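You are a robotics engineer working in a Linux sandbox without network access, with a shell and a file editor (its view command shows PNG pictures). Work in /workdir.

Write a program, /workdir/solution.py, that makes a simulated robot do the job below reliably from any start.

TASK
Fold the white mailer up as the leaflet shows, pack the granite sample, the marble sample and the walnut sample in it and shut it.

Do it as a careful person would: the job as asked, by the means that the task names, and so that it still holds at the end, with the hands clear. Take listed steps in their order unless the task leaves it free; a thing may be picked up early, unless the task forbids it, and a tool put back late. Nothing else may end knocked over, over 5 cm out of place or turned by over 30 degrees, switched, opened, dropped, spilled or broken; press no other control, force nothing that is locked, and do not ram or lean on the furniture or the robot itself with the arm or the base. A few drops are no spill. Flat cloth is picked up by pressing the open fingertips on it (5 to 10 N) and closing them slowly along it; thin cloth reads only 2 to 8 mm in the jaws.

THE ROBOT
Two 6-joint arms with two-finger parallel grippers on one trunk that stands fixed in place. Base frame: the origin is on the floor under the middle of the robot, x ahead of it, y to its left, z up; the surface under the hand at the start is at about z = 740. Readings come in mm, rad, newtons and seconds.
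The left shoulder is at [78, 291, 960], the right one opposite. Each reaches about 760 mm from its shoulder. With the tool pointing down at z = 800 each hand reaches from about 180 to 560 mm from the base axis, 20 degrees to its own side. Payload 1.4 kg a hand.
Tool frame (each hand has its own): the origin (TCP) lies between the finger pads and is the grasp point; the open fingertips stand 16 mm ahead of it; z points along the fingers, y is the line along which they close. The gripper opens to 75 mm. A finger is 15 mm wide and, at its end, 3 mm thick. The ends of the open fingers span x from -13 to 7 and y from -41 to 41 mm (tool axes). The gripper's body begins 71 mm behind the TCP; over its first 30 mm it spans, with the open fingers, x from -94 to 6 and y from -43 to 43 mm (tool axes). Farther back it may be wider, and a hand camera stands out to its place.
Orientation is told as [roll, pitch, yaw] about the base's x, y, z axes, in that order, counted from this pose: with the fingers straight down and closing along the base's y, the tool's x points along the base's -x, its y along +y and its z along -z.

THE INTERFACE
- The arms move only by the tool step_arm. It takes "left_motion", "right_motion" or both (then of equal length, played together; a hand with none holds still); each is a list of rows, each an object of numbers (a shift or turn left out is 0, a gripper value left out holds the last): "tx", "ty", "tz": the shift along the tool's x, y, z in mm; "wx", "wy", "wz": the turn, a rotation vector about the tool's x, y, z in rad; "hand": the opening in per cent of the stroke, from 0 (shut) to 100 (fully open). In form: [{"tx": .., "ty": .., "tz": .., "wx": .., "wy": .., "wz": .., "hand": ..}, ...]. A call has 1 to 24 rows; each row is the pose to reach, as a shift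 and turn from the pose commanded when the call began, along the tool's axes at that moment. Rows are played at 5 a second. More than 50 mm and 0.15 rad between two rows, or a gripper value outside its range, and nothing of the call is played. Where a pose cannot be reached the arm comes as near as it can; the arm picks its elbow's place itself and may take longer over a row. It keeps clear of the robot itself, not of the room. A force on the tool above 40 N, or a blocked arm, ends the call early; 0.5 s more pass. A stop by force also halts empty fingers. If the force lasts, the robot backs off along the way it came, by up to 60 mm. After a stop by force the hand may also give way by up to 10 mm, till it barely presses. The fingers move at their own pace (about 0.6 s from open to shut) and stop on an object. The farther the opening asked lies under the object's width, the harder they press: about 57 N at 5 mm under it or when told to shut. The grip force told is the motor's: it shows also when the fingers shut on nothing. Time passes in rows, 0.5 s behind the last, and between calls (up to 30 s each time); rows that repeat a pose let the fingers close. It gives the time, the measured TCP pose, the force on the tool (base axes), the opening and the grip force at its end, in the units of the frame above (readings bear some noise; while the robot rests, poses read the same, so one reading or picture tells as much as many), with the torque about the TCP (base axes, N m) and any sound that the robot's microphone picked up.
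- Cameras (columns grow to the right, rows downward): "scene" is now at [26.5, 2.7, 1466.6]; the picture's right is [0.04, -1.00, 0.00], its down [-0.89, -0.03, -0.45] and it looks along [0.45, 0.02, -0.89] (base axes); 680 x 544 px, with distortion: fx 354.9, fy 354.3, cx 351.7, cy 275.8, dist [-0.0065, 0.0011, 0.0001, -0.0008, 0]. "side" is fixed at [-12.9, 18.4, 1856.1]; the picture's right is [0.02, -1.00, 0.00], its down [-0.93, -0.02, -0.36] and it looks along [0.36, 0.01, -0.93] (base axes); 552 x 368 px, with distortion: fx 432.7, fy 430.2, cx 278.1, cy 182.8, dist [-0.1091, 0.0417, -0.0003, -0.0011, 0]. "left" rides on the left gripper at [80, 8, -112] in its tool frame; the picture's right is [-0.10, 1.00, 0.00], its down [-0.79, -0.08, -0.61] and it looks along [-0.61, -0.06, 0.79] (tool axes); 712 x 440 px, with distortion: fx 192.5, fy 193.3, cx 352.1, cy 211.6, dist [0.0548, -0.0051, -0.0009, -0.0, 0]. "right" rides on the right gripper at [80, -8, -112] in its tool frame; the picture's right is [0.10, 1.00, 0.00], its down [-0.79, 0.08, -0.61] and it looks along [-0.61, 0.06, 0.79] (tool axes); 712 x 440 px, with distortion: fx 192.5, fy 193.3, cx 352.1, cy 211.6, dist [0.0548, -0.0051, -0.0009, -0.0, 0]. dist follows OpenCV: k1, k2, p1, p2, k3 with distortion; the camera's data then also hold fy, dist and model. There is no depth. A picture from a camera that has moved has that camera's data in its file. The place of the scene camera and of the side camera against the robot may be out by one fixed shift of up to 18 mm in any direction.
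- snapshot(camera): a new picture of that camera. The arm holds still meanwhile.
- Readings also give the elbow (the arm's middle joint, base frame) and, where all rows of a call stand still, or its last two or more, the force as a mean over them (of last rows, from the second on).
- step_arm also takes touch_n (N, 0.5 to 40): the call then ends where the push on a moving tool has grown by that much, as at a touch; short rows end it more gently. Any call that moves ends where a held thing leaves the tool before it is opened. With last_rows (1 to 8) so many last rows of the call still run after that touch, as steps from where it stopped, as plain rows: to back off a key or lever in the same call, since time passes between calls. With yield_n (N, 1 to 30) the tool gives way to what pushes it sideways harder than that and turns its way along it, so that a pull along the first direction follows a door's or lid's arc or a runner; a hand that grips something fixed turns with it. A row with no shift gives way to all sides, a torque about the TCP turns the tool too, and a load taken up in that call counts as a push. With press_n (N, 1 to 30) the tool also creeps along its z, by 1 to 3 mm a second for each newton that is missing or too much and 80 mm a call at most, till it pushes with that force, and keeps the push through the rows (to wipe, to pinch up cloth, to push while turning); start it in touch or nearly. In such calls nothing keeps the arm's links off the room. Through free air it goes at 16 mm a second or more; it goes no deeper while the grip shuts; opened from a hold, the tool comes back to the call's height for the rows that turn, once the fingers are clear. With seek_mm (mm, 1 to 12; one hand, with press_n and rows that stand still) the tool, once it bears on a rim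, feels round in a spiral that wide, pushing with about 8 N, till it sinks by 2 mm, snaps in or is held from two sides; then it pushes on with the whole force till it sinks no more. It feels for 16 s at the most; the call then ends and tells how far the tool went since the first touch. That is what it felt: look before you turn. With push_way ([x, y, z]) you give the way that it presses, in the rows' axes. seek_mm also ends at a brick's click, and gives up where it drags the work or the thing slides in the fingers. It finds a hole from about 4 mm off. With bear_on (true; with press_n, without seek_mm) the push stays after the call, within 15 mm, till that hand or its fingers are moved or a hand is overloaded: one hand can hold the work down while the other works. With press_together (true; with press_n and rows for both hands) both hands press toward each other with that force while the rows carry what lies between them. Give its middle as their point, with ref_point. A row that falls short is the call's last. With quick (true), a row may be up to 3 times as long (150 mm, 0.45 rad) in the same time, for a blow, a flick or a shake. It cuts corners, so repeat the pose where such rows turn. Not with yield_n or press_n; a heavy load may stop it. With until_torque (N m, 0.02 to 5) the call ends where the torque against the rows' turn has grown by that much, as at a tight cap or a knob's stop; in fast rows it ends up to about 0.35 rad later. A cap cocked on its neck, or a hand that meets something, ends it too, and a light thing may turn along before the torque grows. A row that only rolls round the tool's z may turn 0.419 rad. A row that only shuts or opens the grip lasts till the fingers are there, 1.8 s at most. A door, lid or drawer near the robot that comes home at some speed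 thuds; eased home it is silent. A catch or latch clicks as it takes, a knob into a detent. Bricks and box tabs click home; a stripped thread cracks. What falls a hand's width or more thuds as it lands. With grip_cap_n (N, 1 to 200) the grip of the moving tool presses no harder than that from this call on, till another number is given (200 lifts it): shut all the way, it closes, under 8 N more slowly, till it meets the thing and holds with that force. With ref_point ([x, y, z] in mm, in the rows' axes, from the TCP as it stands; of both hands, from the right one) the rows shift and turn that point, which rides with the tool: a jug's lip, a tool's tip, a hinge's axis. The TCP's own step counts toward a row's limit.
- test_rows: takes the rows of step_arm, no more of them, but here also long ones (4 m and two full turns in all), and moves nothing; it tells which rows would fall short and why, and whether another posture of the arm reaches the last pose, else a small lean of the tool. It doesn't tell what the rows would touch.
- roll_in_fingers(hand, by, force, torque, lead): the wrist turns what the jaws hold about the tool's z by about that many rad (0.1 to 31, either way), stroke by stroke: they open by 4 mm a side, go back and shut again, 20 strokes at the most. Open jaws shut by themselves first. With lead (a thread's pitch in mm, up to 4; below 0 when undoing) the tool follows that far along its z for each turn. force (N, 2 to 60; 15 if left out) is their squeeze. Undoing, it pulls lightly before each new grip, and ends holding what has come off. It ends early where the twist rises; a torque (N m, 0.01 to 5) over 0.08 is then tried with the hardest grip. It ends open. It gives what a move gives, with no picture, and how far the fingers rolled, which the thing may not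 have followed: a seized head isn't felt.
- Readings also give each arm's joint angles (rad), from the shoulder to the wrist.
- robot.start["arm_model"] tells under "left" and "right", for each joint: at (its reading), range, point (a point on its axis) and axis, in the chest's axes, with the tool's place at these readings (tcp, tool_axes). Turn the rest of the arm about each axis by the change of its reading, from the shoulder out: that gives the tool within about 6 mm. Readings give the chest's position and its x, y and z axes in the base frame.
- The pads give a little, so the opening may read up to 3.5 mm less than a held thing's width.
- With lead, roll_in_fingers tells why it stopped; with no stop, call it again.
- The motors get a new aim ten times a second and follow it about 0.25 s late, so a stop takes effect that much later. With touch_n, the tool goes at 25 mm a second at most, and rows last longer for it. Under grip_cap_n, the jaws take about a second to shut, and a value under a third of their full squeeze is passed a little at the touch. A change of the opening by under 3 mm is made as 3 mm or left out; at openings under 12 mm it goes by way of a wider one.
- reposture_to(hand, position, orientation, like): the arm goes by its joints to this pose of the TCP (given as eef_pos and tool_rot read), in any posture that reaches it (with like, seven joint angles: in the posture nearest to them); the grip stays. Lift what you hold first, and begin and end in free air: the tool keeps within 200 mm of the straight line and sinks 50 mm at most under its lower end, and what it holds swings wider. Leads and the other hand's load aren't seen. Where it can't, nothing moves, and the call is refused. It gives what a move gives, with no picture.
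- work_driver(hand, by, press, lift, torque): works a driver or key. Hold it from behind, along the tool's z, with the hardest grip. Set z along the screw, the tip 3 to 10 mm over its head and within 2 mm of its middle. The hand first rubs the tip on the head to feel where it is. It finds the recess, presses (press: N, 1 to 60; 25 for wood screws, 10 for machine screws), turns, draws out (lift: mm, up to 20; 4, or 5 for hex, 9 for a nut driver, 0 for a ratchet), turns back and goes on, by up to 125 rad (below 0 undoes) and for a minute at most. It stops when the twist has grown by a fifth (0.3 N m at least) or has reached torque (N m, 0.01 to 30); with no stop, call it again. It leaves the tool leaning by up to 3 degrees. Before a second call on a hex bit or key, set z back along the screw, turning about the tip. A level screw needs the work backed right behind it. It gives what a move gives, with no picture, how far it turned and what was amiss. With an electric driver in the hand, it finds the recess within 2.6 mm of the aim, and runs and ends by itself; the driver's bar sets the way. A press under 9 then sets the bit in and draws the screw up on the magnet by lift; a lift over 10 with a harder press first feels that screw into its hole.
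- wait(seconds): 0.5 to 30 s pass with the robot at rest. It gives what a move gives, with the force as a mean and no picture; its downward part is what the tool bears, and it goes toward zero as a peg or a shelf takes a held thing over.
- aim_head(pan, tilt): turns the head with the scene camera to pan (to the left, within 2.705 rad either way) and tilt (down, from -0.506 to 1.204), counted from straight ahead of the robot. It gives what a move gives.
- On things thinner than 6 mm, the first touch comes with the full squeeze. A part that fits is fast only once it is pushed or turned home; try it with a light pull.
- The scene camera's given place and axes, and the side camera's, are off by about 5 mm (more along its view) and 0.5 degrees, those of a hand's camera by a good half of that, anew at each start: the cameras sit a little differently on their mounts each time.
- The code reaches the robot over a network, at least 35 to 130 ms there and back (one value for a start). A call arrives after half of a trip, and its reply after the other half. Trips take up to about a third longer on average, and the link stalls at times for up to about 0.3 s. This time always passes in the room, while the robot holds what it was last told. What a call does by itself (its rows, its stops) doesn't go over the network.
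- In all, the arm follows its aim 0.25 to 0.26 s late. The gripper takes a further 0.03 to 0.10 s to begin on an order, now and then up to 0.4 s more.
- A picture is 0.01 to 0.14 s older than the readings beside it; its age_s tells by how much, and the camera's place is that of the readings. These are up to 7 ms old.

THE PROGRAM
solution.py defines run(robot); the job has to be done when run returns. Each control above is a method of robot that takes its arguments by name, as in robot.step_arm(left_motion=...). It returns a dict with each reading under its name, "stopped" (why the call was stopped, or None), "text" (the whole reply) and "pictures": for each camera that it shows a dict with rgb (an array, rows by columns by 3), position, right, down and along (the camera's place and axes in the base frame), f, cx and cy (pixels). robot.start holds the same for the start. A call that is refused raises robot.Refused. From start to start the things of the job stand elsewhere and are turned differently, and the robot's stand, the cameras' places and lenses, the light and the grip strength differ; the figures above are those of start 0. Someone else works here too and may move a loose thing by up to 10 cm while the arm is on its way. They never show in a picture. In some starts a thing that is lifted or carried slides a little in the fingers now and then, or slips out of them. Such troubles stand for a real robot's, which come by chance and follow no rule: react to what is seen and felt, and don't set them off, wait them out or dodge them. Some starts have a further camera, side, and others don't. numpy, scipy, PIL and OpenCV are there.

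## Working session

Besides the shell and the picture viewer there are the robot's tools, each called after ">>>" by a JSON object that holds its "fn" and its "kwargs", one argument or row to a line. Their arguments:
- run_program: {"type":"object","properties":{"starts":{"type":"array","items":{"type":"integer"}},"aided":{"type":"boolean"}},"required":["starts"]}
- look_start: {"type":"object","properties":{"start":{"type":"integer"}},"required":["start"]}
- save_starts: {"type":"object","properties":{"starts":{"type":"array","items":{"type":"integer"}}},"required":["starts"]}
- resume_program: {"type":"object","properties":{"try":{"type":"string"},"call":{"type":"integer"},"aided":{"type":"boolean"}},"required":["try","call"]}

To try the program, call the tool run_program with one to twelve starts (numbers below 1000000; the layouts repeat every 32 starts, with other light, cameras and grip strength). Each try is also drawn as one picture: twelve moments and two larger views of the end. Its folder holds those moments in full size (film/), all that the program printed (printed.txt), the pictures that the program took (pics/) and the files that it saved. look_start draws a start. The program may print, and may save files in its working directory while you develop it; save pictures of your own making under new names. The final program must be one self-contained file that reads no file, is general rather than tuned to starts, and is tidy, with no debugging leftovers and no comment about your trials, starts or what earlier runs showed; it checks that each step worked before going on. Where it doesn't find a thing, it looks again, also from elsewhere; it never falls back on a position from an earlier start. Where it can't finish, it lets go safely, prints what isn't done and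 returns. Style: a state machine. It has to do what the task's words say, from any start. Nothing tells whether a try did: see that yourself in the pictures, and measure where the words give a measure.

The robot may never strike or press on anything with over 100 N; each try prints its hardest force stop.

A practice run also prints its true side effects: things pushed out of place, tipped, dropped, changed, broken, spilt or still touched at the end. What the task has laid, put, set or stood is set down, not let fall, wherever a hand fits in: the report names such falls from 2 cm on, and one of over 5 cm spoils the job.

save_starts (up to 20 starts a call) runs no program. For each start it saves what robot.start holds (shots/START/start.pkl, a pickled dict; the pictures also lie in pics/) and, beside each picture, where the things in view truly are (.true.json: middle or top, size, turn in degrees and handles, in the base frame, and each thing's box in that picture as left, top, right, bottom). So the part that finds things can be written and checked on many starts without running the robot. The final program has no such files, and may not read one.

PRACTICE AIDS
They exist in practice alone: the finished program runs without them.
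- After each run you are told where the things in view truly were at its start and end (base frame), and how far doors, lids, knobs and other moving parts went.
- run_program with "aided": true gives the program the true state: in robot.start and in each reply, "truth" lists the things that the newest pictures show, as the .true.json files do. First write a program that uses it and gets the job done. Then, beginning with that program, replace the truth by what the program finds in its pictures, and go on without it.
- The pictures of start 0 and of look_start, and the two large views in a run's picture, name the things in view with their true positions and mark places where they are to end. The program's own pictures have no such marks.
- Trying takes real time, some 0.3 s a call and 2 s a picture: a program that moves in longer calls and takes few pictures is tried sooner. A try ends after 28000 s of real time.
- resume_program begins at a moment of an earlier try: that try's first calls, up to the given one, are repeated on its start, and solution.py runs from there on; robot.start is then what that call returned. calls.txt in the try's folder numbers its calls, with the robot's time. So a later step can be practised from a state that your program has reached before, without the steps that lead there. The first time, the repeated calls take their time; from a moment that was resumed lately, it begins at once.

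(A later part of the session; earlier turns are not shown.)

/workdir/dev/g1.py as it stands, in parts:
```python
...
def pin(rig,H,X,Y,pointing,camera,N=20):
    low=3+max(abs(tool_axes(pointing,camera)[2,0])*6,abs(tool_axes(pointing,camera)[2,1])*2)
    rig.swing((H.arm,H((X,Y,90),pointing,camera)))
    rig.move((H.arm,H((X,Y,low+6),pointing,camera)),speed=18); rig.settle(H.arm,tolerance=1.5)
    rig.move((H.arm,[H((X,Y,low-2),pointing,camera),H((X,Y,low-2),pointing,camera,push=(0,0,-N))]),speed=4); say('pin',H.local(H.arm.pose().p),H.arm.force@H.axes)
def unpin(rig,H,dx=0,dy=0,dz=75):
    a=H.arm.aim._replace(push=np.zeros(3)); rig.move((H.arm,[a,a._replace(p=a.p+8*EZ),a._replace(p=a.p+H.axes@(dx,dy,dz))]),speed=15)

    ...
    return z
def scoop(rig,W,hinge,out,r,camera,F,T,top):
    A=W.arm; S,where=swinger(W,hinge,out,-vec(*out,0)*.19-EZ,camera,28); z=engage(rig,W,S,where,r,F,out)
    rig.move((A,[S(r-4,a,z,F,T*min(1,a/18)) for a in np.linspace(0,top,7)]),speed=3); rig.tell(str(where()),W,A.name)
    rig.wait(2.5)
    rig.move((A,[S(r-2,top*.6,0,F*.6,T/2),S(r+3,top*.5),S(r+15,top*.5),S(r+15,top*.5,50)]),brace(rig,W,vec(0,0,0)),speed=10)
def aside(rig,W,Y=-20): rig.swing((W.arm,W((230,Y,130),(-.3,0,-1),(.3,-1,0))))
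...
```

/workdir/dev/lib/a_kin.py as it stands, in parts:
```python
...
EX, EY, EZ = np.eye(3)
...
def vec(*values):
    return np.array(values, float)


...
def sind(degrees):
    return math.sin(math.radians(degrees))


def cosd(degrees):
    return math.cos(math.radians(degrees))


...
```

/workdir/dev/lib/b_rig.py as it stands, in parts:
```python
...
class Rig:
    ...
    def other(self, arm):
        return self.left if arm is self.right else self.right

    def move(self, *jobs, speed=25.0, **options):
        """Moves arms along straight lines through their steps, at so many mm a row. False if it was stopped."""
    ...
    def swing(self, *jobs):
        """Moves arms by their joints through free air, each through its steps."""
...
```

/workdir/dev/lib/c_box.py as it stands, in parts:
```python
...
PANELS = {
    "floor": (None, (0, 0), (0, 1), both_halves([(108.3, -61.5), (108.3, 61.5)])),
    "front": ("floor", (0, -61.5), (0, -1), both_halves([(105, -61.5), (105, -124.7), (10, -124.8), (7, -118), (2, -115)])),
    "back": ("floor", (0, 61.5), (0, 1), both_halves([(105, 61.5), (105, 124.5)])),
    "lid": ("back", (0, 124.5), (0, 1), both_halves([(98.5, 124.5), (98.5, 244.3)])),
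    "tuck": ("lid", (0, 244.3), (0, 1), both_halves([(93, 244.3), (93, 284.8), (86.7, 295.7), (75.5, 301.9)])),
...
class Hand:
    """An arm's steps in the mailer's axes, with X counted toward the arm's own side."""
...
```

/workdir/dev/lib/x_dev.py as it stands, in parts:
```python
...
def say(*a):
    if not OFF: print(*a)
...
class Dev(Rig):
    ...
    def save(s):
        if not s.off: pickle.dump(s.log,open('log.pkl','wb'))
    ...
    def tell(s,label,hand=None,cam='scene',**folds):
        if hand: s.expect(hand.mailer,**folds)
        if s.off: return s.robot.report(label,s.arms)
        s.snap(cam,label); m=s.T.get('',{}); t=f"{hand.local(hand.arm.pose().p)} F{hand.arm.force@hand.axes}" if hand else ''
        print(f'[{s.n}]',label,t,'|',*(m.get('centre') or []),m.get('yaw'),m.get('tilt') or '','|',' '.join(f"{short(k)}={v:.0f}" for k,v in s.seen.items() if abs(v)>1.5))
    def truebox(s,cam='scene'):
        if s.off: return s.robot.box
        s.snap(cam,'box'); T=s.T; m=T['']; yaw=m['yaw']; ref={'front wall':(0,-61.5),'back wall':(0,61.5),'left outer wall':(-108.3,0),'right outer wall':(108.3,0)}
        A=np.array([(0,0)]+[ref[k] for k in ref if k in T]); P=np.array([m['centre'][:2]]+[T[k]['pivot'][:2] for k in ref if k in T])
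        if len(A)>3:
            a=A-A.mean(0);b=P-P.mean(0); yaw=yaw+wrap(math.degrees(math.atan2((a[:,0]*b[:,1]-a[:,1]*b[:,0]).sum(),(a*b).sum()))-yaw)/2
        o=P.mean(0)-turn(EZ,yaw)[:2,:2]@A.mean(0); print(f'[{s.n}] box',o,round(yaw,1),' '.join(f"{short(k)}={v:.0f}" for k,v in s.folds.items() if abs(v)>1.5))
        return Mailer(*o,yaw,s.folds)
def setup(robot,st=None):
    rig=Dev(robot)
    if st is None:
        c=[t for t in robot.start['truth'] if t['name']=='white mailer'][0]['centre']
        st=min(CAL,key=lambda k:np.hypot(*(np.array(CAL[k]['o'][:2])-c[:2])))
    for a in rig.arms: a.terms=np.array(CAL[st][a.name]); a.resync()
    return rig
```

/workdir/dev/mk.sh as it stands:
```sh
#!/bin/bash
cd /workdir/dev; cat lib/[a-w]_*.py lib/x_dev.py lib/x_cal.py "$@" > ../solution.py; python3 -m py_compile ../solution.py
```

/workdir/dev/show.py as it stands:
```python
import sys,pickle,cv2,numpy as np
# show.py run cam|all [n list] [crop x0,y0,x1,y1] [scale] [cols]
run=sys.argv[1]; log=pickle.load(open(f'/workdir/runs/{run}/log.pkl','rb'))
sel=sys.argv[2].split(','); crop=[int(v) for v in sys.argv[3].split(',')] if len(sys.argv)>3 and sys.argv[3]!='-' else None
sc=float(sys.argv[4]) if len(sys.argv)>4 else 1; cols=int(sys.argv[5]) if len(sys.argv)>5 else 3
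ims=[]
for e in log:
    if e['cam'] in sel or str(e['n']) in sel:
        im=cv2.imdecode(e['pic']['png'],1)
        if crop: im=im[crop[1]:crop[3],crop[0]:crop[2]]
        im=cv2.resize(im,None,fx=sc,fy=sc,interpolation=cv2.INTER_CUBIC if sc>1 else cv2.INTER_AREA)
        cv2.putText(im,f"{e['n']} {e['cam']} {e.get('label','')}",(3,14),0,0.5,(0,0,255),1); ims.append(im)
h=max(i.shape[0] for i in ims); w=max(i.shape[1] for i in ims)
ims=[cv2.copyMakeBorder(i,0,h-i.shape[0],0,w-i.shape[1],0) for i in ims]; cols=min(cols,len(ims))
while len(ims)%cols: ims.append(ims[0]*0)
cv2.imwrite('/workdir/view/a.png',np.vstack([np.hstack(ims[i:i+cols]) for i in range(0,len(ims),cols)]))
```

```bash
cd /workdir
cd dev; tail -1 ../runs/030_start0/calls.txt; cat > g3.py <<'E'
def side(rig,box,arm):
    W,H=Hand(arm,box),Hand(rig.other(arm),box); A=arm; e=W.end
    def t(l,c=H.arm.name,o=0,top=0,i=0): rig.tell(l,W,c,**{e+'outer':o,e+'top':top,e+'inner':i})
    pin(rig,H,10,-8,(-.28,.05,-1),(1,0,0),18)
    scoop(rig,W,(108.3,-10),(1,0),133,(0,-1,0),5,2,26); t('raised',o=10)
    Y=-22
    def S(x,z,p,G=0,push=(0,0,0)):
        n=vec(-sind(p),0,cosd(p)); return W(vec(x,Y,z)-n*G/2,(-cosd(p),0,-sind(p)),(0,-1,0),G,push)
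    def arc(a,r=116,N=1.5,p=35): return S(108.3+r*cosd(a)+3.5*sind(a),1.5+r*sind(a)-3.5*cosd(a),p,0,(-N*sind(a),0,N*cosd(a)))
    rig.swing((A,S(265,60,35))); rig.move((A,[S(255,8,35),S(232,8,35)]),speed=10)
    rig.move((A,[arc(a) for a in(8,20,35,50)]),speed=9); t('50',o=50)
    rig.move((A,[arc(a) for a in(65,78,90)]),speed=9); t('90',o=85)
    def over(f,p,G,N=3,r=52): return S(105-r*sind(f)+3*cosd(f),66+r*cosd(f)+3*sind(f),p,G,(-N*cosd(f),0,-N*sind(f)))
    rig.move((A,[over(10,35,30),over(30,35,66),over(45,38,70)]),speed=6); t('f45',o=90,top=30,i=15)
    rig.move((A,[over(60,45,70),over(75,56,68),over(90,68,64)]),speed=6); t('f90',o=90,top=70,i=20)
    rig.move((A,[over(105,80,60),over(120,90,54,2),over(135,90,45,1)]),speed=6); t('f135',o=90,top=90,i=45)
    rig.move((A,[over(150,90,36,0),over(165,90,24,0)]),speed=6); t('f165',o=90,top=90,i=75)
    c=W((105,Y,18),(0,0,-1),(0,-1,0),10); rig.move((A,[c,c]),speed=5,grip_cap_n=20); t('pinch',o=90,top=90,i=90)
    c=c._replace(grip=0); rig.move((A,[c,c,c]),speed=5); say(A.gap); t('pinch2',o=90,top=90,i=90)
    rig.move((A,[c._replace(push=-15*EZ)]*2),speed=5); t('press',o=90,top=90,i=90)
    rig.move((A,[c,c._replace(grip=25),c._replace(grip=25)]),grip_cap_n=200); t('open',o=90,top=90,i=90)
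    rig.move((A,W((105,Y,110),(0,0,-1),(0,-1,0),25))); aside(rig,W); t('free',o=90,top=90,i=90); unpin(rig,H,40,0,110); aside(rig,H)
E
cat > f9.py <<'E'
def run(robot):
    rig=setup(robot,0)
    try:
        box=rig.truebox(); box.folds.update({n:83 for n in PANELS if 'ear' in n},front=72,back=70); side(rig,box,rig.right); rig.truebox()
    finally: rig.save()
E
./mk.sh g1.py g2.py g3.py f9.py; python3 off.py 384 -3 -88
```

```text
156 306.2 s snapshot
[116.4  30.8  59.6] [[0.3, 0.0, -1.0], [-0.2, -0.0, -1.0]]
raised [[0.3, 0.0, -1.0], [-0.2, -0.0, -1.0]]
50 [[0.3, 0.0, -1.0], [-0.8, -0.0, -0.6]]
90 [[0.3, 0.0, -1.0], [-0.8, -0.0, -0.6]]
f45 [[0.3, 0.0, -1.0], [-0.8, -0.0, -0.6]] l.body~ri
f90 [[0.3, 0.0, -1.0], [-0.4, -0.0, -0.9]] hands=9
f135 [[0.3, 0.0, -1.0], [-0.0, -0.0, -1.0]] hands=2 r.finger~rfe r.finger~ro r.finger~rt
f165 [[0.3, 0.0, -1.0], [-0.0, -0.0, -1.0]] hands=4 r.finger~rfe r.finger~rbe r.finger~ro r.finger~rt
pinch [[0.3, 0.0, -1.0], [0.0, 0.0, -1.0]] hands=18 r.finger~rfe r.finger~rbe r.finger~ro r.finger~rt r.finger~ri
pinch2 [[0.3, 0.0, -1.0], [0.0, 0.0, -1.0]] hands=18 r.finger~rfe r.finger~ro r.finger~rt r.finger~ri
press [[0.3, 0.0, -1.0], [0.0, 0.0, -1.0]] hands=15 r.finger~rfe r.finger~ro r.finger~rt r.finger~ri
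open [[0.3, 0.0, -1.0], [0.0, 0.0, -1.0]] hands=15
free [[0.3, 0.0, -1.0], [-0.3, 0.0, -1.0]]
rows 212
```

```bash
cd /workdir/dev; sed -i 's/pin(rig,H,10,-8,(-.28,.05,-1),(1,0,0),18)/pin(rig,H,55,-5,(-.33,.05,-1),(1,0,0),22)/' g3.py; ./mk.sh g1.py g2.py g3.py f9.py; python3 off.py 384 -3 -88 | cut -c1-100
```

```text
[116.4  30.8  59.6] [[0.3, 0.0, -0.9], [-0.2, -0.0, -1.0]]
raised [[0.3, 0.0, -0.9], [-0.2, -0.0, -1.0]]
50 [[0.3, 0.0, -0.9], [-0.8, -0.0, -0.6]]
90 [[0.3, 0.0, -0.9], [-0.8, -0.0, -0.6]]
f45 [[0.3, 0.0, -0.9], [-0.8, -0.0, -0.6]]
f90 [[0.3, 0.0, -0.9], [-0.4, -0.0, -0.9]]
f135 [[0.3, 0.0, -0.9], [-0.0, -0.0, -1.0]] r.finger~rfe r.finger~ro r.finger~rt
f165 [[0.3, 0.0, -0.9], [-0.0, -0.0, -1.0]] r.finger~rfe r.finger~rbe r.finger~ro r.finger~rt
pinch [[0.3, 0.0, -0.9], [0.0, 0.0, -1.0]] r.finger~rfe r.finger~rbe r.finger~ro r.finger~rt r.finge
pinch2 [[0.3, 0.0, -0.9], [0.0, 0.0, -1.0]] r.finger~rfe r.finger~ro r.finger~rt r.finger~ri
press [[0.3, 0.0, -0.9], [0.0, 0.0, -1.0]] r.finger~rfe r.finger~ro r.finger~rt r.finger~ri
open [[0.3, 0.0, -0.9], [0.0, 0.0, -1.0]]
free [[0.3, 0.0, -0.9], [-0.3, 0.0, -1.0]]
rows 223
```

>>> {"fn": "resume_program", "kwargs": {
  "try": "030_start0",
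  "call": 156,
  "aided": true
}}

```text
start 0: the program ran to its end; ended at 370 s after 45 calls; force stops 0; side effects: none; picture: runs/031_start0/film.png
truly, at the start (base frame, mm): white mailer middle [340.0, -38.0, 741.0], turned -83.0 degrees; granite sample middle [283.0, 331.0, 749.0], turned -8.0 degrees; white mailer inside top [344.0, -37.0, 743.0], turned -83.0 degrees; marble sample middle [475.0, 270.0, 749.0], turned -80.0 degrees; walnut sample middle [514.0, -388.0, 749.0], turned 160.0 degrees; white mailer right front ear middle [266.0, -180.0, 741.0], turned to -0.0 degrees (shut 90.0, open 0.0); white mailer right outer wall middle [358.0, -176.0, 741.0], turned to 0.0 degrees (shut 90.0, open 0.0); white mailer right wall top middle [362.0, -211.0, 741.0], turned to 0.0 degrees (shut 90.0, open 0.0); white mailer front wall middle [248.0, -49.0, 741.0], turned to 0.0 degrees (shut 90.0, open 0.0); white mailer left inner wall middle [313.0, 170.0, 741.0], turned to 0.0 degrees (shut 90.0, open 0.0); white mailer right inner wall middle [366.0, -245.0, 741.0], turned to 0.0 degrees (shut 90.0, open 0.0); white mailer left wall top middle [318.0, 136.0, 741.0], turned to 0.0 degrees (shut 90.0, open 0.0); white mailer left outer wall middle [322.0, 101.0, 741.0], turned to 0.0 degrees (shut 90.0, open 0.0); white mailer right back ear middle [448.0, -157.0, 741.0], turned to 0.0 degrees (shut 90.0, open 0.0); white mailer left front ear middle [232.0, 82.0, 741.0], turned to -0.0 degrees (shut 90.0, open 0.0); white mailer back wall middle [432.0, -26.0, 741.0], turned to -0.0 degrees (shut 90.0, open 0.0)
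truly, at the end (base frame, mm): white mailer middle [384.0, -4.0, 741.0], turned -88.0 degrees; granite sample middle [283.0, 331.0, 749.0], turned -8.0 degrees; white mailer inside top [388.0, -4.0, 743.0], turned -88.0 degrees; marble sample middle [475.0, 270.0, 749.0], turned -80.0 degrees; walnut sample middle [514.0, -388.0, 749.0], turned 160.0 degrees; white mailer left inner wall middle [378.0, 205.0, 742.0], turned to -0.0 degrees (shut 90.0, open 0.0); white mailer right inner wall middle [390.0, -213.0, 742.0], turned to -0.0 degrees (shut 90.0, open 0.0); white mailer right wall top middle [389.0, -178.0, 742.0], turned to -0.2 degrees (shut 90.0, open 0.0); white mailer left wall top middle [379.0, 171.0, 742.0], turned to 0.5 degrees (shut 90.0, open 0.0); white mailer right lid wing middle [486.0, -121.0, 860.0], turned to 11.1 degrees (shut 90.0, open 0.0); white mailer right front ear middle [344.0, -113.0, 778.0], turned to 83.2 degrees (shut 90.0, open 0.0); white mailer left front ear middle [337.0, 103.0, 778.0], turned to 83.8 degrees (shut 90.0, open 0.0); white mailer left lid wing middle [483.0, 120.0, 858.0], turned to 1.0 degrees (shut 90.0, open 0.0); white mailer right outer wall middle [388.0, -144.0, 742.0], turned to 0.1 degrees (shut 90.0, open 0.0); white mailer left outer wall middle [380.0, 136.0, 742.0], turned to 0.0 degrees (shut 90.0, open 0.0); white mailer right back ear middle [434.0, -113.0, 779.0], turned to 78.0 degrees (shut 90.0, open 0.0)
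truly, parts that move: white mailer right front ear turns from 90 (shut) to 0 (open) degrees: -0 at the start, -2.6 to 143 on the way, 83.2 at the end; white mailer right outer wall turns from 90 (shut) to 0 (open) degrees: 0 at the start, 0 to 12 on the way, 0.1 at the end; white mailer right wall top turns from 90 (shut) to 0 (open) degrees: 0 at the start, -0.2 to 13.1 on the way, -0.2 at the end; white mailer front wall turns from 90 (shut) to 0 (open) degrees: 0 at the start, 0 to 79.6 on the way, 73.5 at the end; white mailer left inner wall turns from 90 (shut) to 0 (open) degrees: 0 at the start, 0 to 0 on the way, -0 at the end; white mailer right inner wall turns from 90 (shut) to 0 (open) degrees: 0 at the start, 0 to 12.3 on the way, -0 at the end; white mailer left wall top turns from 90 (shut) to 0 (open) degrees: 0 at the start, 0 to 0.6 on the way, 0.5 at the end; white mailer left outer wall turns from 90 (shut) to 0 (open) degrees: 0 at the start, 0 to 0 on the way, 0 at the end
[1] box [384.   -3.7] -88.0 rfe=83 lfe=84 rw=11 rbe=80
pin [60.6 -8.3 -0.4] [ 0.6  0.6 28.1]
engage z=-1.4 [136.5  -0.8  -2. ] F[ 7.6  4.  13.2]  [129.   -0.3  -0.7] F[5.7 2.3 5.3]
[14] [126.9  24.9  53.4] [209.7  -9.1  56. ] F[ 3.5 -0.8 -1. ] | 384.0 -4.0 741.0 -88.0  | ri=12 lfe=84 rt=13 lbe=81 front=72 ro=12 back=70 rfe=83 rbe=80
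[17] raised [238.1 -10.1  82.6] F[-1.1  0.6 -1.4] | 384.0 -4.0 741.0 -88.0  | lfe=84 lbe=81 front=72 back=70 rfe=83
[21] 50 [183.8 -23.2  90.7] F[ 2.   2.7 -1.1] | 384.0 -4.0 741.0 -88.0  | lfe=84 lbe=81 front=72 back=70 rfe=83 rbe=80
[23] 90 [110.7 -22.1 119.7] F[ 2.   5.4 -1.6] | 384.0 -4.0 741.0 -88.0  | lfe=84 lbe=81 front=72 rfe=83 back=70 rbe=80 rw=11
[25] f45 [ 91.7 -21.1  76.9] F[1.5 0.1 1.5] | 384.0 -4.0 741.0 -88.0  | rfe=83 lfe=84 lbe=81 rbe=80 front=72 back=70 rw=11
[27] f90 [ 85.8 -19.8  55. ] F[ 1.4 -3.2 -0.2] | 384.0 -4.0 741.0 -88.0  | rfe=83 lfe=84 lbe=81 rbe=80 front=72 back=70 rw=11
[29] f135 [ 90.8 -22.2  32.6] F[-0.3  0.1  0.7] | 384.0 -4.0 741.0 -88.0  | rfe=84 lfe=84 rbe=80 lbe=81 front=72 back=70
[31] f165 [ 99.1 -20.9  17.6] F[-0.1  0.   0.9] | 384.0 -4.0 741.0 -88.0  | rfe=86 lfe=84 rbe=80 lbe=81 front=72 back=70
[33] pinch [103.2 -21.8  17.6] F[ 1.  -0.9  0.6] | 384.0 -4.0 741.0 -88.0  | rfe=88 lfe=84 rbe=80 lbe=81 front=72 back=70
2.4
[35] pinch2 [104.8 -21.9  18.1] F[ 1.1 -2.2 -0.5] | 384.0 -4.0 741.0 -88.0  | rfe=90 lfe=84 rbe=80 lbe=81 front=72 back=70
[37] press [105.9 -20.9  15.9] F[-0.7  1.8 11.7] | 384.0 -4.0 741.0 -88.0  | rfe=90 lfe=84 rbe=79 lbe=81 front=74 back=70
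[39] open [105.2 -21.5  18.2] F[-0.2  0.8  0.5] | 384.0 -4.0 741.0 -88.0  | rfe=83 lfe=84 rbe=78 lbe=81 front=74 back=70
[42] free [229.7 -19.7 129.1] F[ 0.2  3.6 -0.1] | 384.0 -4.0 741.0 -88.0  | lfe=84 lbe=81 front=74 back=70
[45] box [384.   -3.7] -88.0 rfe=83 lfe=84 rw=11 rbe=78 lbe=81 front=74 back=70
```

```bash
cd /workdir
cd dev; python3 - <<'E'
s=open('g1.py').read()
s=s.replace("def scoop(rig,W,hinge,out,r,camera,F,T,top):","def scoop(rig,W,hinge,out,r,camera,F,T,top,curl=0):").replace("S(r-4,a,z,F,T*min(1,a/18)) for a in np.linspace(0,top,7)","S(r-4-curl*(a/top)**2.5,a,z,F,T*min(1,a/18)) for a in np.linspace(0,top,7)")
open('g1.py','w').write(s)
s=open('g3.py').read()
s=s.replace("5,2,26); t('raised',o=10)","5,1.2,38,15); t('raised',top=18)")
s=s.replace("def arc(a,r=116","def arc(a,r=108").replace("S(255,8,35),S(232,8,35)","S(255,6,35),S(226,6,35)").replace("for a in(8,20,35,50)]),speed=9); t('50',o=50)","for a in(10,20,35,50)]),speed=9); t('50',o=35,top=30)").replace("for a in(65,78,90)]),speed=9); t('90',o=85)","for a in(65,80,95,108)]),speed=9); t('90',o=88,top=35)")
s=s.replace("over(10,35,30),over(30,35,66),over(45,38,70)","over(38,35,30),over(42,35,66),over(48,38,70)")
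open('g3.py','w').write(s)
E
./mk.sh g1.py g2.py g3.py f9.py; python3 off.py 384 -3 -88 | cut -c1-100 | head -5
```

```text
[104.9  43.   71.6] [[0.3, 0.0, -0.9], [-0.2, -0.0, -1.0]]
raised [[0.3, 0.0, -0.9], [-0.2, -0.0, -1.0]]
50 [[0.3, 0.0, -0.9], [-0.8, -0.0, -0.6]]
90 [[0.3, 0.0, -0.9], [-0.8, -0.0, -0.6]]
f45 [[0.3, 0.0, -0.9], [-0.8, -0.0, -0.6]]
```

>>> {"fn": "resume_program", "kwargs": {
  "try": "030_start0",
  "call": 156,
  "aided": true
}}

```text
start 0: the program ran to its end; ended at 377 s after 45 calls; force stops 5, the hardest at 47 N; side effects: none; picture: runs/032_start0/film.png
truly, at the start (base frame, mm): white mailer middle [340.0, -38.0, 741.0], turned -83.0 degrees; granite sample middle [283.0, 331.0, 749.0], turned -8.0 degrees; white mailer inside top [344.0, -37.0, 743.0], turned -83.0 degrees; marble sample middle [475.0, 270.0, 749.0], turned -80.0 degrees; walnut sample middle [514.0, -388.0, 749.0], turned 160.0 degrees; white mailer right front ear middle [266.0, -180.0, 741.0], turned to -0.0 degrees (shut 90.0, open 0.0); white mailer right outer wall middle [358.0, -176.0, 741.0], turned to 0.0 degrees (shut 90.0, open 0.0); white mailer right wall top middle [362.0, -211.0, 741.0], turned to 0.0 degrees (shut 90.0, open 0.0); white mailer front wall middle [248.0, -49.0, 741.0], turned to 0.0 degrees (shut 90.0, open 0.0); white mailer left inner wall middle [313.0, 170.0, 741.0], turned to 0.0 degrees (shut 90.0, open 0.0); white mailer right inner wall middle [366.0, -245.0, 741.0], turned to 0.0 degrees (shut 90.0, open 0.0); white mailer left wall top middle [318.0, 136.0, 741.0], turned to 0.0 degrees (shut 90.0, open 0.0); white mailer left outer wall middle [322.0, 101.0, 741.0], turned to 0.0 degrees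 (shut 90.0, open 0.0); white mailer right back ear middle [448.0, -157.0, 741.0], turned to 0.0 degrees (shut 90.0, open 0.0); white mailer left front ear middle [232.0, 82.0, 741.0], turned to -0.0 degrees (shut 90.0, open 0.0); white mailer back wall middle [432.0, -26.0, 741.0], turned to -0.0 degrees (shut 90.0, open 0.0)
truly, at the end (base frame, mm): white mailer middle [391.0, -92.0, 742.0], turned -84.0 degrees; granite sample middle [283.0, 331.0, 749.0], turned -8.0 degrees; white mailer inside top [395.0, -92.0, 743.0], turned -84.0 degrees; marble sample middle [475.0, 270.0, 749.0], turned -80.0 degrees; walnut sample middle [514.0, -388.0, 749.0], turned 160.0 degrees; white mailer right inner wall middle [403.0, -214.0, 820.0], turned to 51.8 degrees (shut 90.0, open 0.0); white mailer right wall top middle [406.0, -237.0, 796.0], turned to 33.2 degrees (shut 90.0, open 0.0); white mailer right front ear middle [358.0, -204.0, 778.0], turned to 83.2 degrees (shut 90.0, open 0.0); white mailer right outer wall middle [404.0, -219.0, 767.0], turned to 53.8 degrees (shut 90.0, open 0.0); white mailer right lid wing middle [498.0, -202.0, 861.0], turned to 11.1 degrees (shut 90.0, open 0.0); white mailer right back ear middle [447.0, -197.0, 779.0], turned to 79.9 degrees (shut 90.0, open 0.0); white mailer left inner wall middle [369.0, 116.0, 742.0], turned to -0.1 degrees (shut 90.0, open 0.0); white mailer front wall middle [320.0, -100.0, 771.0], turned to 73.0 degrees (shut 90.0, open 0.0); white mailer lid middle [490.0, -82.0, 858.0], turned to -0.2 degrees (shut 90.0, open 0.0); white mailer left wall top middle [372.0, 82.0, 742.0], turned to 0.4 degrees (shut 90.0, open 0.0); white mailer back wall middle [462.0, -85.0, 772.0], turned to 72.1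 degrees (shut 90.0, open 0.0)
truly, parts that move: white mailer right front ear turns from 90 (shut) to 0 (open) degrees: -0 at the start, -0 to 109 on the way, 83.2 at the end; white mailer right outer wall turns from 90 (shut) to 0 (open) degrees: 0 at the start, 0 to 95.9 on the way, 53.8 at the end; white mailer right wall top turns from 90 (shut) to 0 (open) degrees: 0 at the start, 0 to 69.5 on the way, 33.2 at the end; white mailer front wall turns from 90 (shut) to 0 (open) degrees: 0 at the start, 0 to 73 on the way, 73 at the end; white mailer left inner wall turns from 90 (shut) to 0 (open) degrees: 0 at the start, -0.1 to 0 on the way, -0.1 at the end; white mailer right inner wall turns from 90 (shut) to 0 (open) degrees: 0 at the start, 0 to 96.3 on the way, 51.8 at the end; white mailer left wall top turns from 90 (shut) to 0 (open) degrees: 0 at the start, 0 to 0.6 on the way, 0.4 at the end; white mailer left outer wall turns from 90 (shut) to 0 (open) degrees: 0 at the start, 0 to 0 on the way, -0 at the end
nt=72 back=70 rt=20 rfe=83
[21] 50 [179.9 -22.4  81.9] F[-0.8 -3.   1.3] | 384.0 -4.0 741.0 -88.0  | ri=8 lfe=84 rt=38 lbe=81 front=72 ro=30 back=70 rfe=83 rbe=80
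[23] 90 [ 77.4 -22.1 107. ] F[1.6 0.9 2.5] | 384.0 -4.0 741.0 -88.0  | ri=8 rt=38 lfe=84 lbe=81 rfe=88 ro=86 front=72 back=70 rbe=88
[25] f45 [ 75.6 -22.1 102.6] F[ 0.7  2.9 12.2] | 384.0 -4.0 741.0 -88.0  | ri=20 rt=70 lfe=84 lbe=81 rfe=85 front=72 ro=76 back=70 rbe=88
[27] f90 [ 53.  -21.1  81.3] F[-3.7 -2.4 18.7] | 384.0 -4.0 741.0 -88.0  | ri=50 rt=46 lfe=84 lbe=81 rfe=97 ro=91 front=72 back=72 rbe=116
   [28] ['stopped in row 6 (right hand): the force on the tool passed its limit at 45 N (the readings are from after the stop); the commanded pose is now the measured one']
[29] f135 [ 48.3 -22.2  66.6] F[ 0.3  0.1 11.9] | 384.0 -4.0 741.0 -88.0  | ri=58 rt=40 lfe=84 rfe=109 lbe=81 ro=96 front=73 rbe=118 back=75
   [30] ['stopped in row 8 (right hand): the force on the tool passed its limit at 42 N (the readings are from after the stop); the commanded pose is now the measured one']
[31] f165 [ 50.1 -22.7  64.8] F[ 0.7 -0.3 13.8] | 384.0 -4.0 741.0 -88.0  | ri=68 rt=33 lfe=84 rfe=109 lbe=81 ro=96 front=73 rbe=115 back=75
   [32] ['stopped in row 11 (right hand): the force on the tool passed its limit at 45 N (the readings are from after the stop); the commanded pose is now the measured one']
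[33] pinch [ 61.1 -23.7  61.7] F[ 0.6  1.3 11.9] | 384.0 -4.0 741.0 -88.0  | ri=73 rt=31 rfe=108 lfe=84 ro=95 lbe=81 rbe=112 front=72 back=75
   [34] ['stopped in row 9 (right hand): the force on the tool passed its limit at 44 N (the readings are from after the stop); the commanded pose is now the measured one']
1.0
[35] pinch2 [ 66.3 -28.2  56.4] F[-0.2  0.1  6.6] | 382.0 -4.0 741.0 -89.0  | ri=79 rt=35 rfe=96 ro=92 lfe=84 lbe=81 rbe=96 front=72 back=75
   [36] ['stopped in row 10 (right hand): the force on the tool passed its limit at 47 N (the readings are from after the stop); the commanded pose is now the measured one']
[37] press [ 68.1 -31.   47.2] F[-3.  -0.5  8.5] | 381.0 -4.0 741.0 -89.0  | ri=96 rt=27 rfe=93 ro=91 lfe=84 lbe=81 rbe=93 front=73 back=74
[39] open [113.5 -22.2  12.4] F[-0.8  1.2 -0.6] | 387.0 -92.0 741.0 -83.0  | front=73 lbe=81 lfe=72 rfe=83 back=73 ro=54 rbe=80 ri=52
[42] free [235.4 -19.2 130.4] F[0.1 3.7 0. ] | 387.0 -92.0 741.0 -83.0  | lbe=81 lfe=72 ri=52 rt=33 rfe=83 ro=54 rw=11
[45] box [390.9 -92.3] -84.0 ri=52 rt=33 rfe=83 lfe=72 rw=11 ro=54 rbe=80 lbe=81 front=73 back=72
```

```bash
cd /workdir; head -5 runs/032_start0/printed.txt; python3 dev/show.py 032_start0 21,23,25,27,29,33 156,20,556,340 1.3 3
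```

```text
[1] box [384.   -3.7] -88.0 rfe=83 lfe=84 rw=11 rbe=80
pin [60.6 -8.3 -0.4] [ 0.6  0.6 28.1]
engage z=-1.3 [135.8  -0.7  -1.8] F[ 8.6  1.6 12.9]  [129.2  -0.4  -0.9] F[5.  0.9 5.2]
[14] [103.3  41.2  68.1] [172.3  -8.5  70.7] F[ 1.  -0.  -0.9] | 384.0 -4.0 741.0 -88.0  | lfe=84 lbe=81 rt=20 front=72 rfe=83 rbe=80 back=70
[17] raised [233.4 -10.5  98.2] F[-1.3  0.3 -1.5] | 384.0 -4.0 741.0 -88.0  | lfe=84 lbe=81 front=72 back=70 rt=20 rfe=83
```

View /workdir/view/a.png

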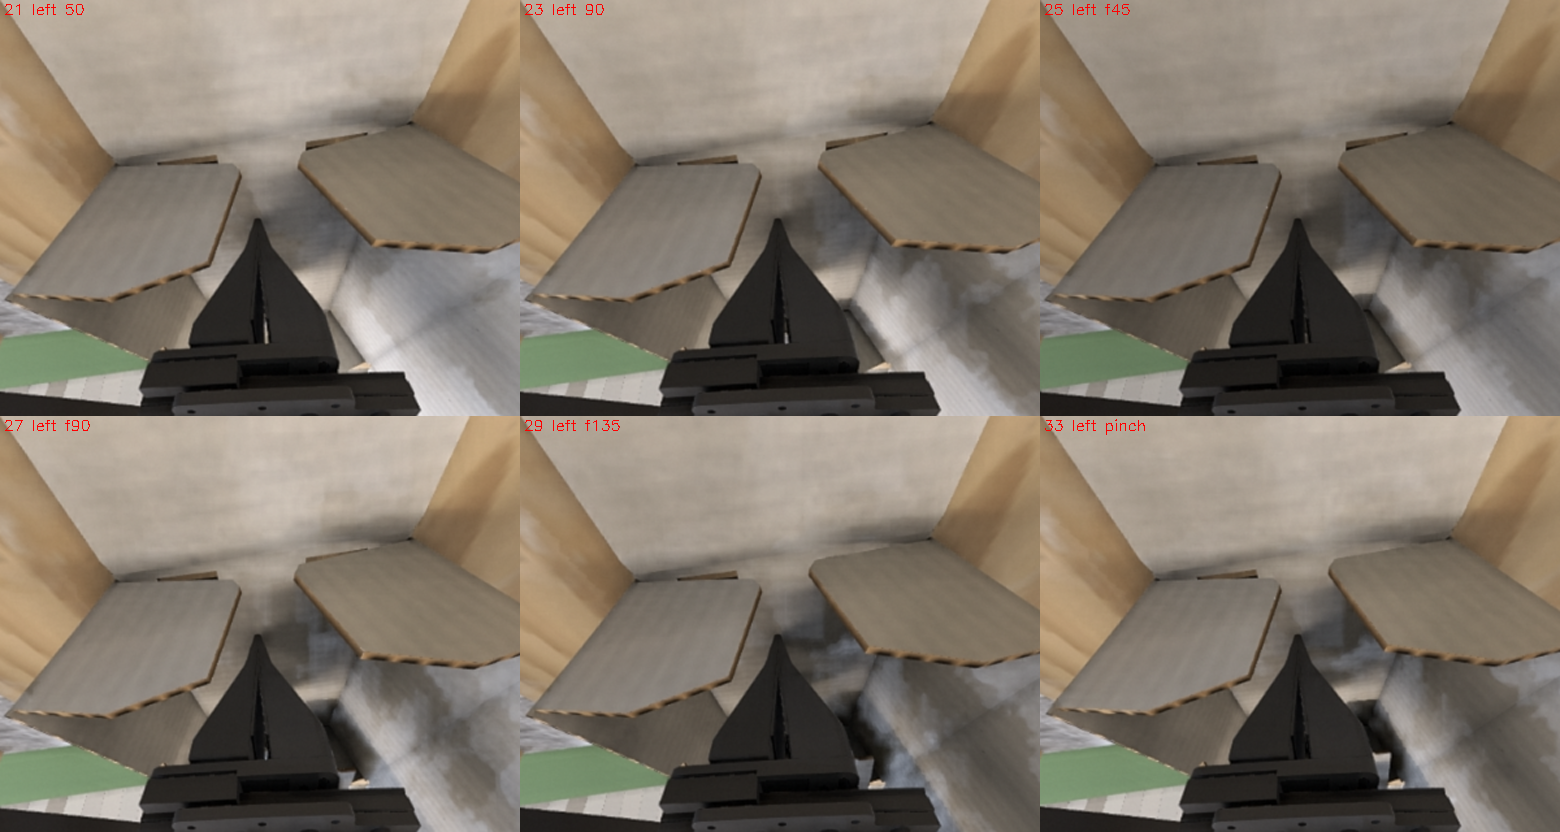

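```bash
cd /workdir/dev; python3 - <<'E'
s=open('g3.py').read()
i=s.index("    def over("); j=s.index("    c=W((105,Y,18)")
s=s[:i]+"""    def over(f,p,G,N=3,c=47):
        top=min(f-10,60+(f-70)*.27); x,z=108.3-6.7*sind(top),64.5+6.7*cosd(top)
        return S(x-c*sind(f)+3*cosd(f),z+c*cosd(f)+3*sind(f),p,G,(-N*cosd(f),0,-N*sind(f)))
    if not rig.move((A,[over(50,45,0),over(62,60,0),over(70,70,0),over(72,72,75),over(85,80,75)]),speed=6): return
    t('f85',o=90,top=64,i=21)
    if not rig.move((A,[over(100,88,75),over(115,90,72,2.5)]),speed=6): return t('stop')
    t('f115',o=90,top=72,i=43)
    if not rig.move((A,[over(125,90,56,2),over(140,90,42,1),over(155,90,31,0)]),speed=5): return t('stop')
    t('f155',o=90,top=90,i=65)
"""+s[j:]
s=s.replace("c=H.arm.name","c=arm.name").replace("c=W((105,Y,18),(0,0,-1),(0,-1,0),10)","c=W((105,Y,22),(0,0,-1),(0,-1,0),10)")
open('g3.py','w').write(s)
E
./mk.sh g1.py g2.py g3.py f9.py; python3 off.py 384 -3 -88 | cut -c1-100 | head -8
```

```text
[104.9  43.   71.6] [[0.3, 0.0, -0.9], [-0.2, -0.0, -1.0]]
raised [[0.3, 0.0, -0.9], [-0.2, -0.0, -1.0]]
50 [[0.3, 0.0, -0.9], [-0.8, -0.0, -0.6]]
90 [[0.3, 0.0, -0.9], [-0.8, -0.0, -0.6]]
f85 [[0.3, 0.0, -0.9], [-0.2, 0.0, -1.0]]
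f115 [[0.3, 0.0, -0.9], [-0.0, 0.0, -1.0]]
f155 [[0.3, 0.0, -0.9], [-0.0, -0.0, -1.0]] r.finger~rfe r.finger~rbe r.finger~ro r.finger~rt
pinch [[0.3, 0.0, -0.9], [0.0, 0.0, -1.0]] r.finger~rfe r.finger~rbe r.finger~ro r.finger~rt r.finge
```

>>> {"fn": "resume_program", "kwargs": {
  "try": "030_start0",
  "call": 156,
  "aided": true
}}

```text
start 0: the program ran to its end; ended at 374 s after 45 calls; force stops 2, the hardest at 44 N; side effects: none; picture: runs/033_start0/film.png
truly, at the start (base frame, mm): white mailer middle [340.0, -38.0, 741.0], turned -83.0 degrees; granite sample middle [283.0, 331.0, 749.0], turned -8.0 degrees; white mailer inside top [344.0, -37.0, 743.0], turned -83.0 degrees; marble sample middle [475.0, 270.0, 749.0], turned -80.0 degrees; walnut sample middle [514.0, -388.0, 749.0], turned 160.0 degrees; white mailer right front ear middle [266.0, -180.0, 741.0], turned to -0.0 degrees (shut 90.0, open 0.0); white mailer right outer wall middle [358.0, -176.0, 741.0], turned to 0.0 degrees (shut 90.0, open 0.0); white mailer right wall top middle [362.0, -211.0, 741.0], turned to 0.0 degrees (shut 90.0, open 0.0); white mailer front wall middle [248.0, -49.0, 741.0], turned to 0.0 degrees (shut 90.0, open 0.0); white mailer left inner wall middle [313.0, 170.0, 741.0], turned to 0.0 degrees (shut 90.0, open 0.0); white mailer right inner wall middle [366.0, -245.0, 741.0], turned to 0.0 degrees (shut 90.0, open 0.0); white mailer left wall top middle [318.0, 136.0, 741.0], turned to 0.0 degrees (shut 90.0, open 0.0); white mailer left outer wall middle [322.0, 101.0, 741.0], turned to 0.0 degrees (shut 90.0, open 0.0); white mailer right back ear middle [448.0, -157.0, 741.0], turned to 0.0 degrees (shut 90.0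, open 0.0); white mailer left front ear middle [232.0, 82.0, 741.0], turned to -0.0 degrees (shut 90.0, open 0.0); white mailer back wall middle [432.0, -26.0, 741.0], turned to -0.0 degrees (shut 90.0, open 0.0)
truly, at the end (base frame, mm): white mailer middle [385.0, -1.0, 741.0], turned -88.0 degrees; granite sample middle [283.0, 331.0, 749.0], turned -8.0 degrees; white mailer inside top [389.0, -1.0, 743.0], turned -88.0 degrees; marble sample middle [475.0, 270.0, 749.0], turned -80.0 degrees; walnut sample middle [514.0, -388.0, 749.0], turned 160.0 degrees; white mailer right inner wall middle [390.0, -132.0, 818.0], turned to 63.4 degrees (shut 90.0, open 0.0); white mailer right wall top middle [390.0, -152.0, 792.0], turned to 21.0 degrees (shut 90.0, open 0.0); white mailer left inner wall middle [378.0, 208.0, 742.0], turned to -0.0 degrees (shut 90.0, open 0.0); white mailer left lid wing middle [477.0, 123.0, 860.0], turned to 1.0 degrees (shut 90.0, open 0.0); white mailer left wall top middle [379.0, 174.0, 742.0], turned to 0.5 degrees (shut 90.0, open 0.0); white mailer right outer wall middle [390.0, -130.0, 765.0], turned to 48.7 degrees (shut 90.0, open 0.0); white mailer right lid wing middle [482.0, -118.0, 862.0], turned to 11.1 degrees (shut 90.0, open 0.0); white mailer left front ear middle [338.0, 105.0, 778.0], turned to 83.6 degrees (shut 90.0, open 0.0); white mailer right front ear middle [346.0, -111.0, 778.0], turned to 83.3 degrees (shut 90.0, open 0.0); white mailer left back ear middle [426.0, 109.0, 778.0], turned to 81.2 degrees (shut 90.0, open 0.0); white mailer left outer wall middle [380.0, 139.0, 742.0], turned to 0.3 degrees (shut 90.0, open 0.0)
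truly, parts that move: white mailer right front ear turns from 90 (shut) to 0 (open) degrees: -0 at the start, -0 to 92.6 on the way, 83.3 at the end; white mailer right outer wall turns from 90 (shut) to 0 (open) degrees: 0 at the start, 0 to 89.6 on the way, 48.7 at the end; white mailer right wall top turns from 90 (shut) to 0 (open) degrees: 0 at the start, 0 to 52.3 on the way, 21 at the end; white mailer front wall turns from 90 (shut) to 0 (open) degrees: 0 at the start, 0 to 74.2 on the way, 74.2 at the end; white mailer left inner wall turns from 90 (shut) to 0 (open) degrees: 0 at the start, 0 to 0 on the way, -0 at the end; white mailer right inner wall turns from 90 (shut) to 0 (open) degrees: 0 at the start, -1.4 to 110.5 on the way, 63.4 at the end; white mailer left wall top turns from 90 (shut) to 0 (open) degrees: 0 at the start, 0 to 0.6 on the way, 0.5 at the end; white mailer left outer wall turns from 90 (shut) to 0 (open) degrees: 0 at the start, 0 to 0.3 on the way, 0.3 at the end
[1] box [384.   -3.7] -88.0 rfe=83 lfe=84 rw=11 rbe=80
pin [60.2 -8.5 -0.4] [ 2.1 -1.9 26. ]
engage z=-1.0 [136.1  -0.7  -1.7] F[ 7.9  2.7 11.9]  [129.3  -0.3  -0.6] F[5.1 3.9 3.6]
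[16] [105.3  41.4  69.6] [173.6  -8.7  72.2] F[-1.   3.5 -0.9] | 384.0 -4.0 741.0 -88.0  | lfe=84 lbe=81 rt=18 front=72 rfe=83 back=70 rbe=80
[19] raised [233.8 -10.2 100.4] F[ 0.6 -0.2 -1.5] | 384.0 -4.0 741.0 -88.0  | lfe=84 lbe=81 front=72 back=70 rt=18 rfe=83
[23] 50 [179.6 -21.6  81.9] F[ 1.9  3.5 -1.7] | 384.0 -4.0 741.0 -88.0  | ri=6 rt=34 lfe=84 lbe=81 front=72 ro=33 back=70 rfe=83 rbe=80
[25] 90 [ 78.3 -22.1 106.2] F[2.1 0.  0.9] | 384.0 -4.0 741.0 -88.0  | ri=6 rt=34 lfe=84 lbe=81 rfe=91 ro=89 front=72 back=70 rbe=91
[27] f85 [ 87.1 -20.6  68.9] F[ 1.8 -5.   2.9] | 384.0 -4.0 741.0 -88.0  | ri=32 rt=52 rfe=92 ro=88 lfe=84 lbe=81 rbe=93 front=73 back=71
[29] f115 [ 91.9 -21.   50. ] F[ 0.2 -1.3  3.3] | 384.0 -4.0 741.0 -88.0  | ri=77 rt=36 rfe=89 ro=88 lfe=84 lbe=81 rbe=89 front=73 back=71
[31] f155 [ 91.8 -25.1  40.1] F[ 0.1  4.1 29.2] | 384.0 -4.0 741.0 -88.0  | ri=108 rt=17 rfe=90 ro=90 lfe=84 rbe=89 lbe=81 front=73 back=72
[33] pinch [ 94.7 -24.9  37.7] F[-2.   2.2 29.2] | 384.0 -4.0 741.0 -88.0  | ri=108 rt=18 rfe=90 ro=90 lfe=84 rbe=89 lbe=81 front=73 back=72
38.8
[35] pinch2 [ 94.7 -24.7  37.7] F[-2.2  2.8 28.6] | 384.0 -4.0 741.0 -88.0  | ri=108 rt=18 rfe=90 ro=90 lfe=84 rbe=89 lbe=81 front=74 back=72
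   [36] ['stopped in row 4 (right hand): the force on the tool passed its limit at 42 N (the readings are from after the stop); the commanded pose is now the measured one']
[37] press [ 90.8 -22.7  42. ] F[ 0.3  1.3 14.3] | 384.0 -4.0 741.0 -88.0  | ri=107 rt=20 rfe=89 ro=89 lfe=84 rbe=89 lbe=81 front=74 back=73
   [38] ['stopped in row 3 (right hand): the force on the tool passed its limit at 44 N (the readings are from after the stop); the commanded pose is now the measured one']
[39] open [ 91.7 -23.3  41.9] F[ 0.2  4.9 14.9] | 384.0 -4.0 741.0 -89.0  | ri=110 rt=19 rfe=90 ro=90 lfe=84 rbe=89 lbe=81 front=74 back=73
   [40] ['stopped in row 3 (right hand): the held thing left the tool; the commanded pose is now the measured one']
[42] free [231.  -20.5 130.3] F[0.6 2.6 1. ] | 385.0 -1.0 741.0 -88.0  | lfe=84 lbe=81 front=74 back=73 ri=63 rt=21
[45] box [385.3  -1. ] -88.0 ri=63 rt=21 rfe=83 lfe=84 rw=11 ro=49 rbe=89 lbe=81 front=74 back=73
```

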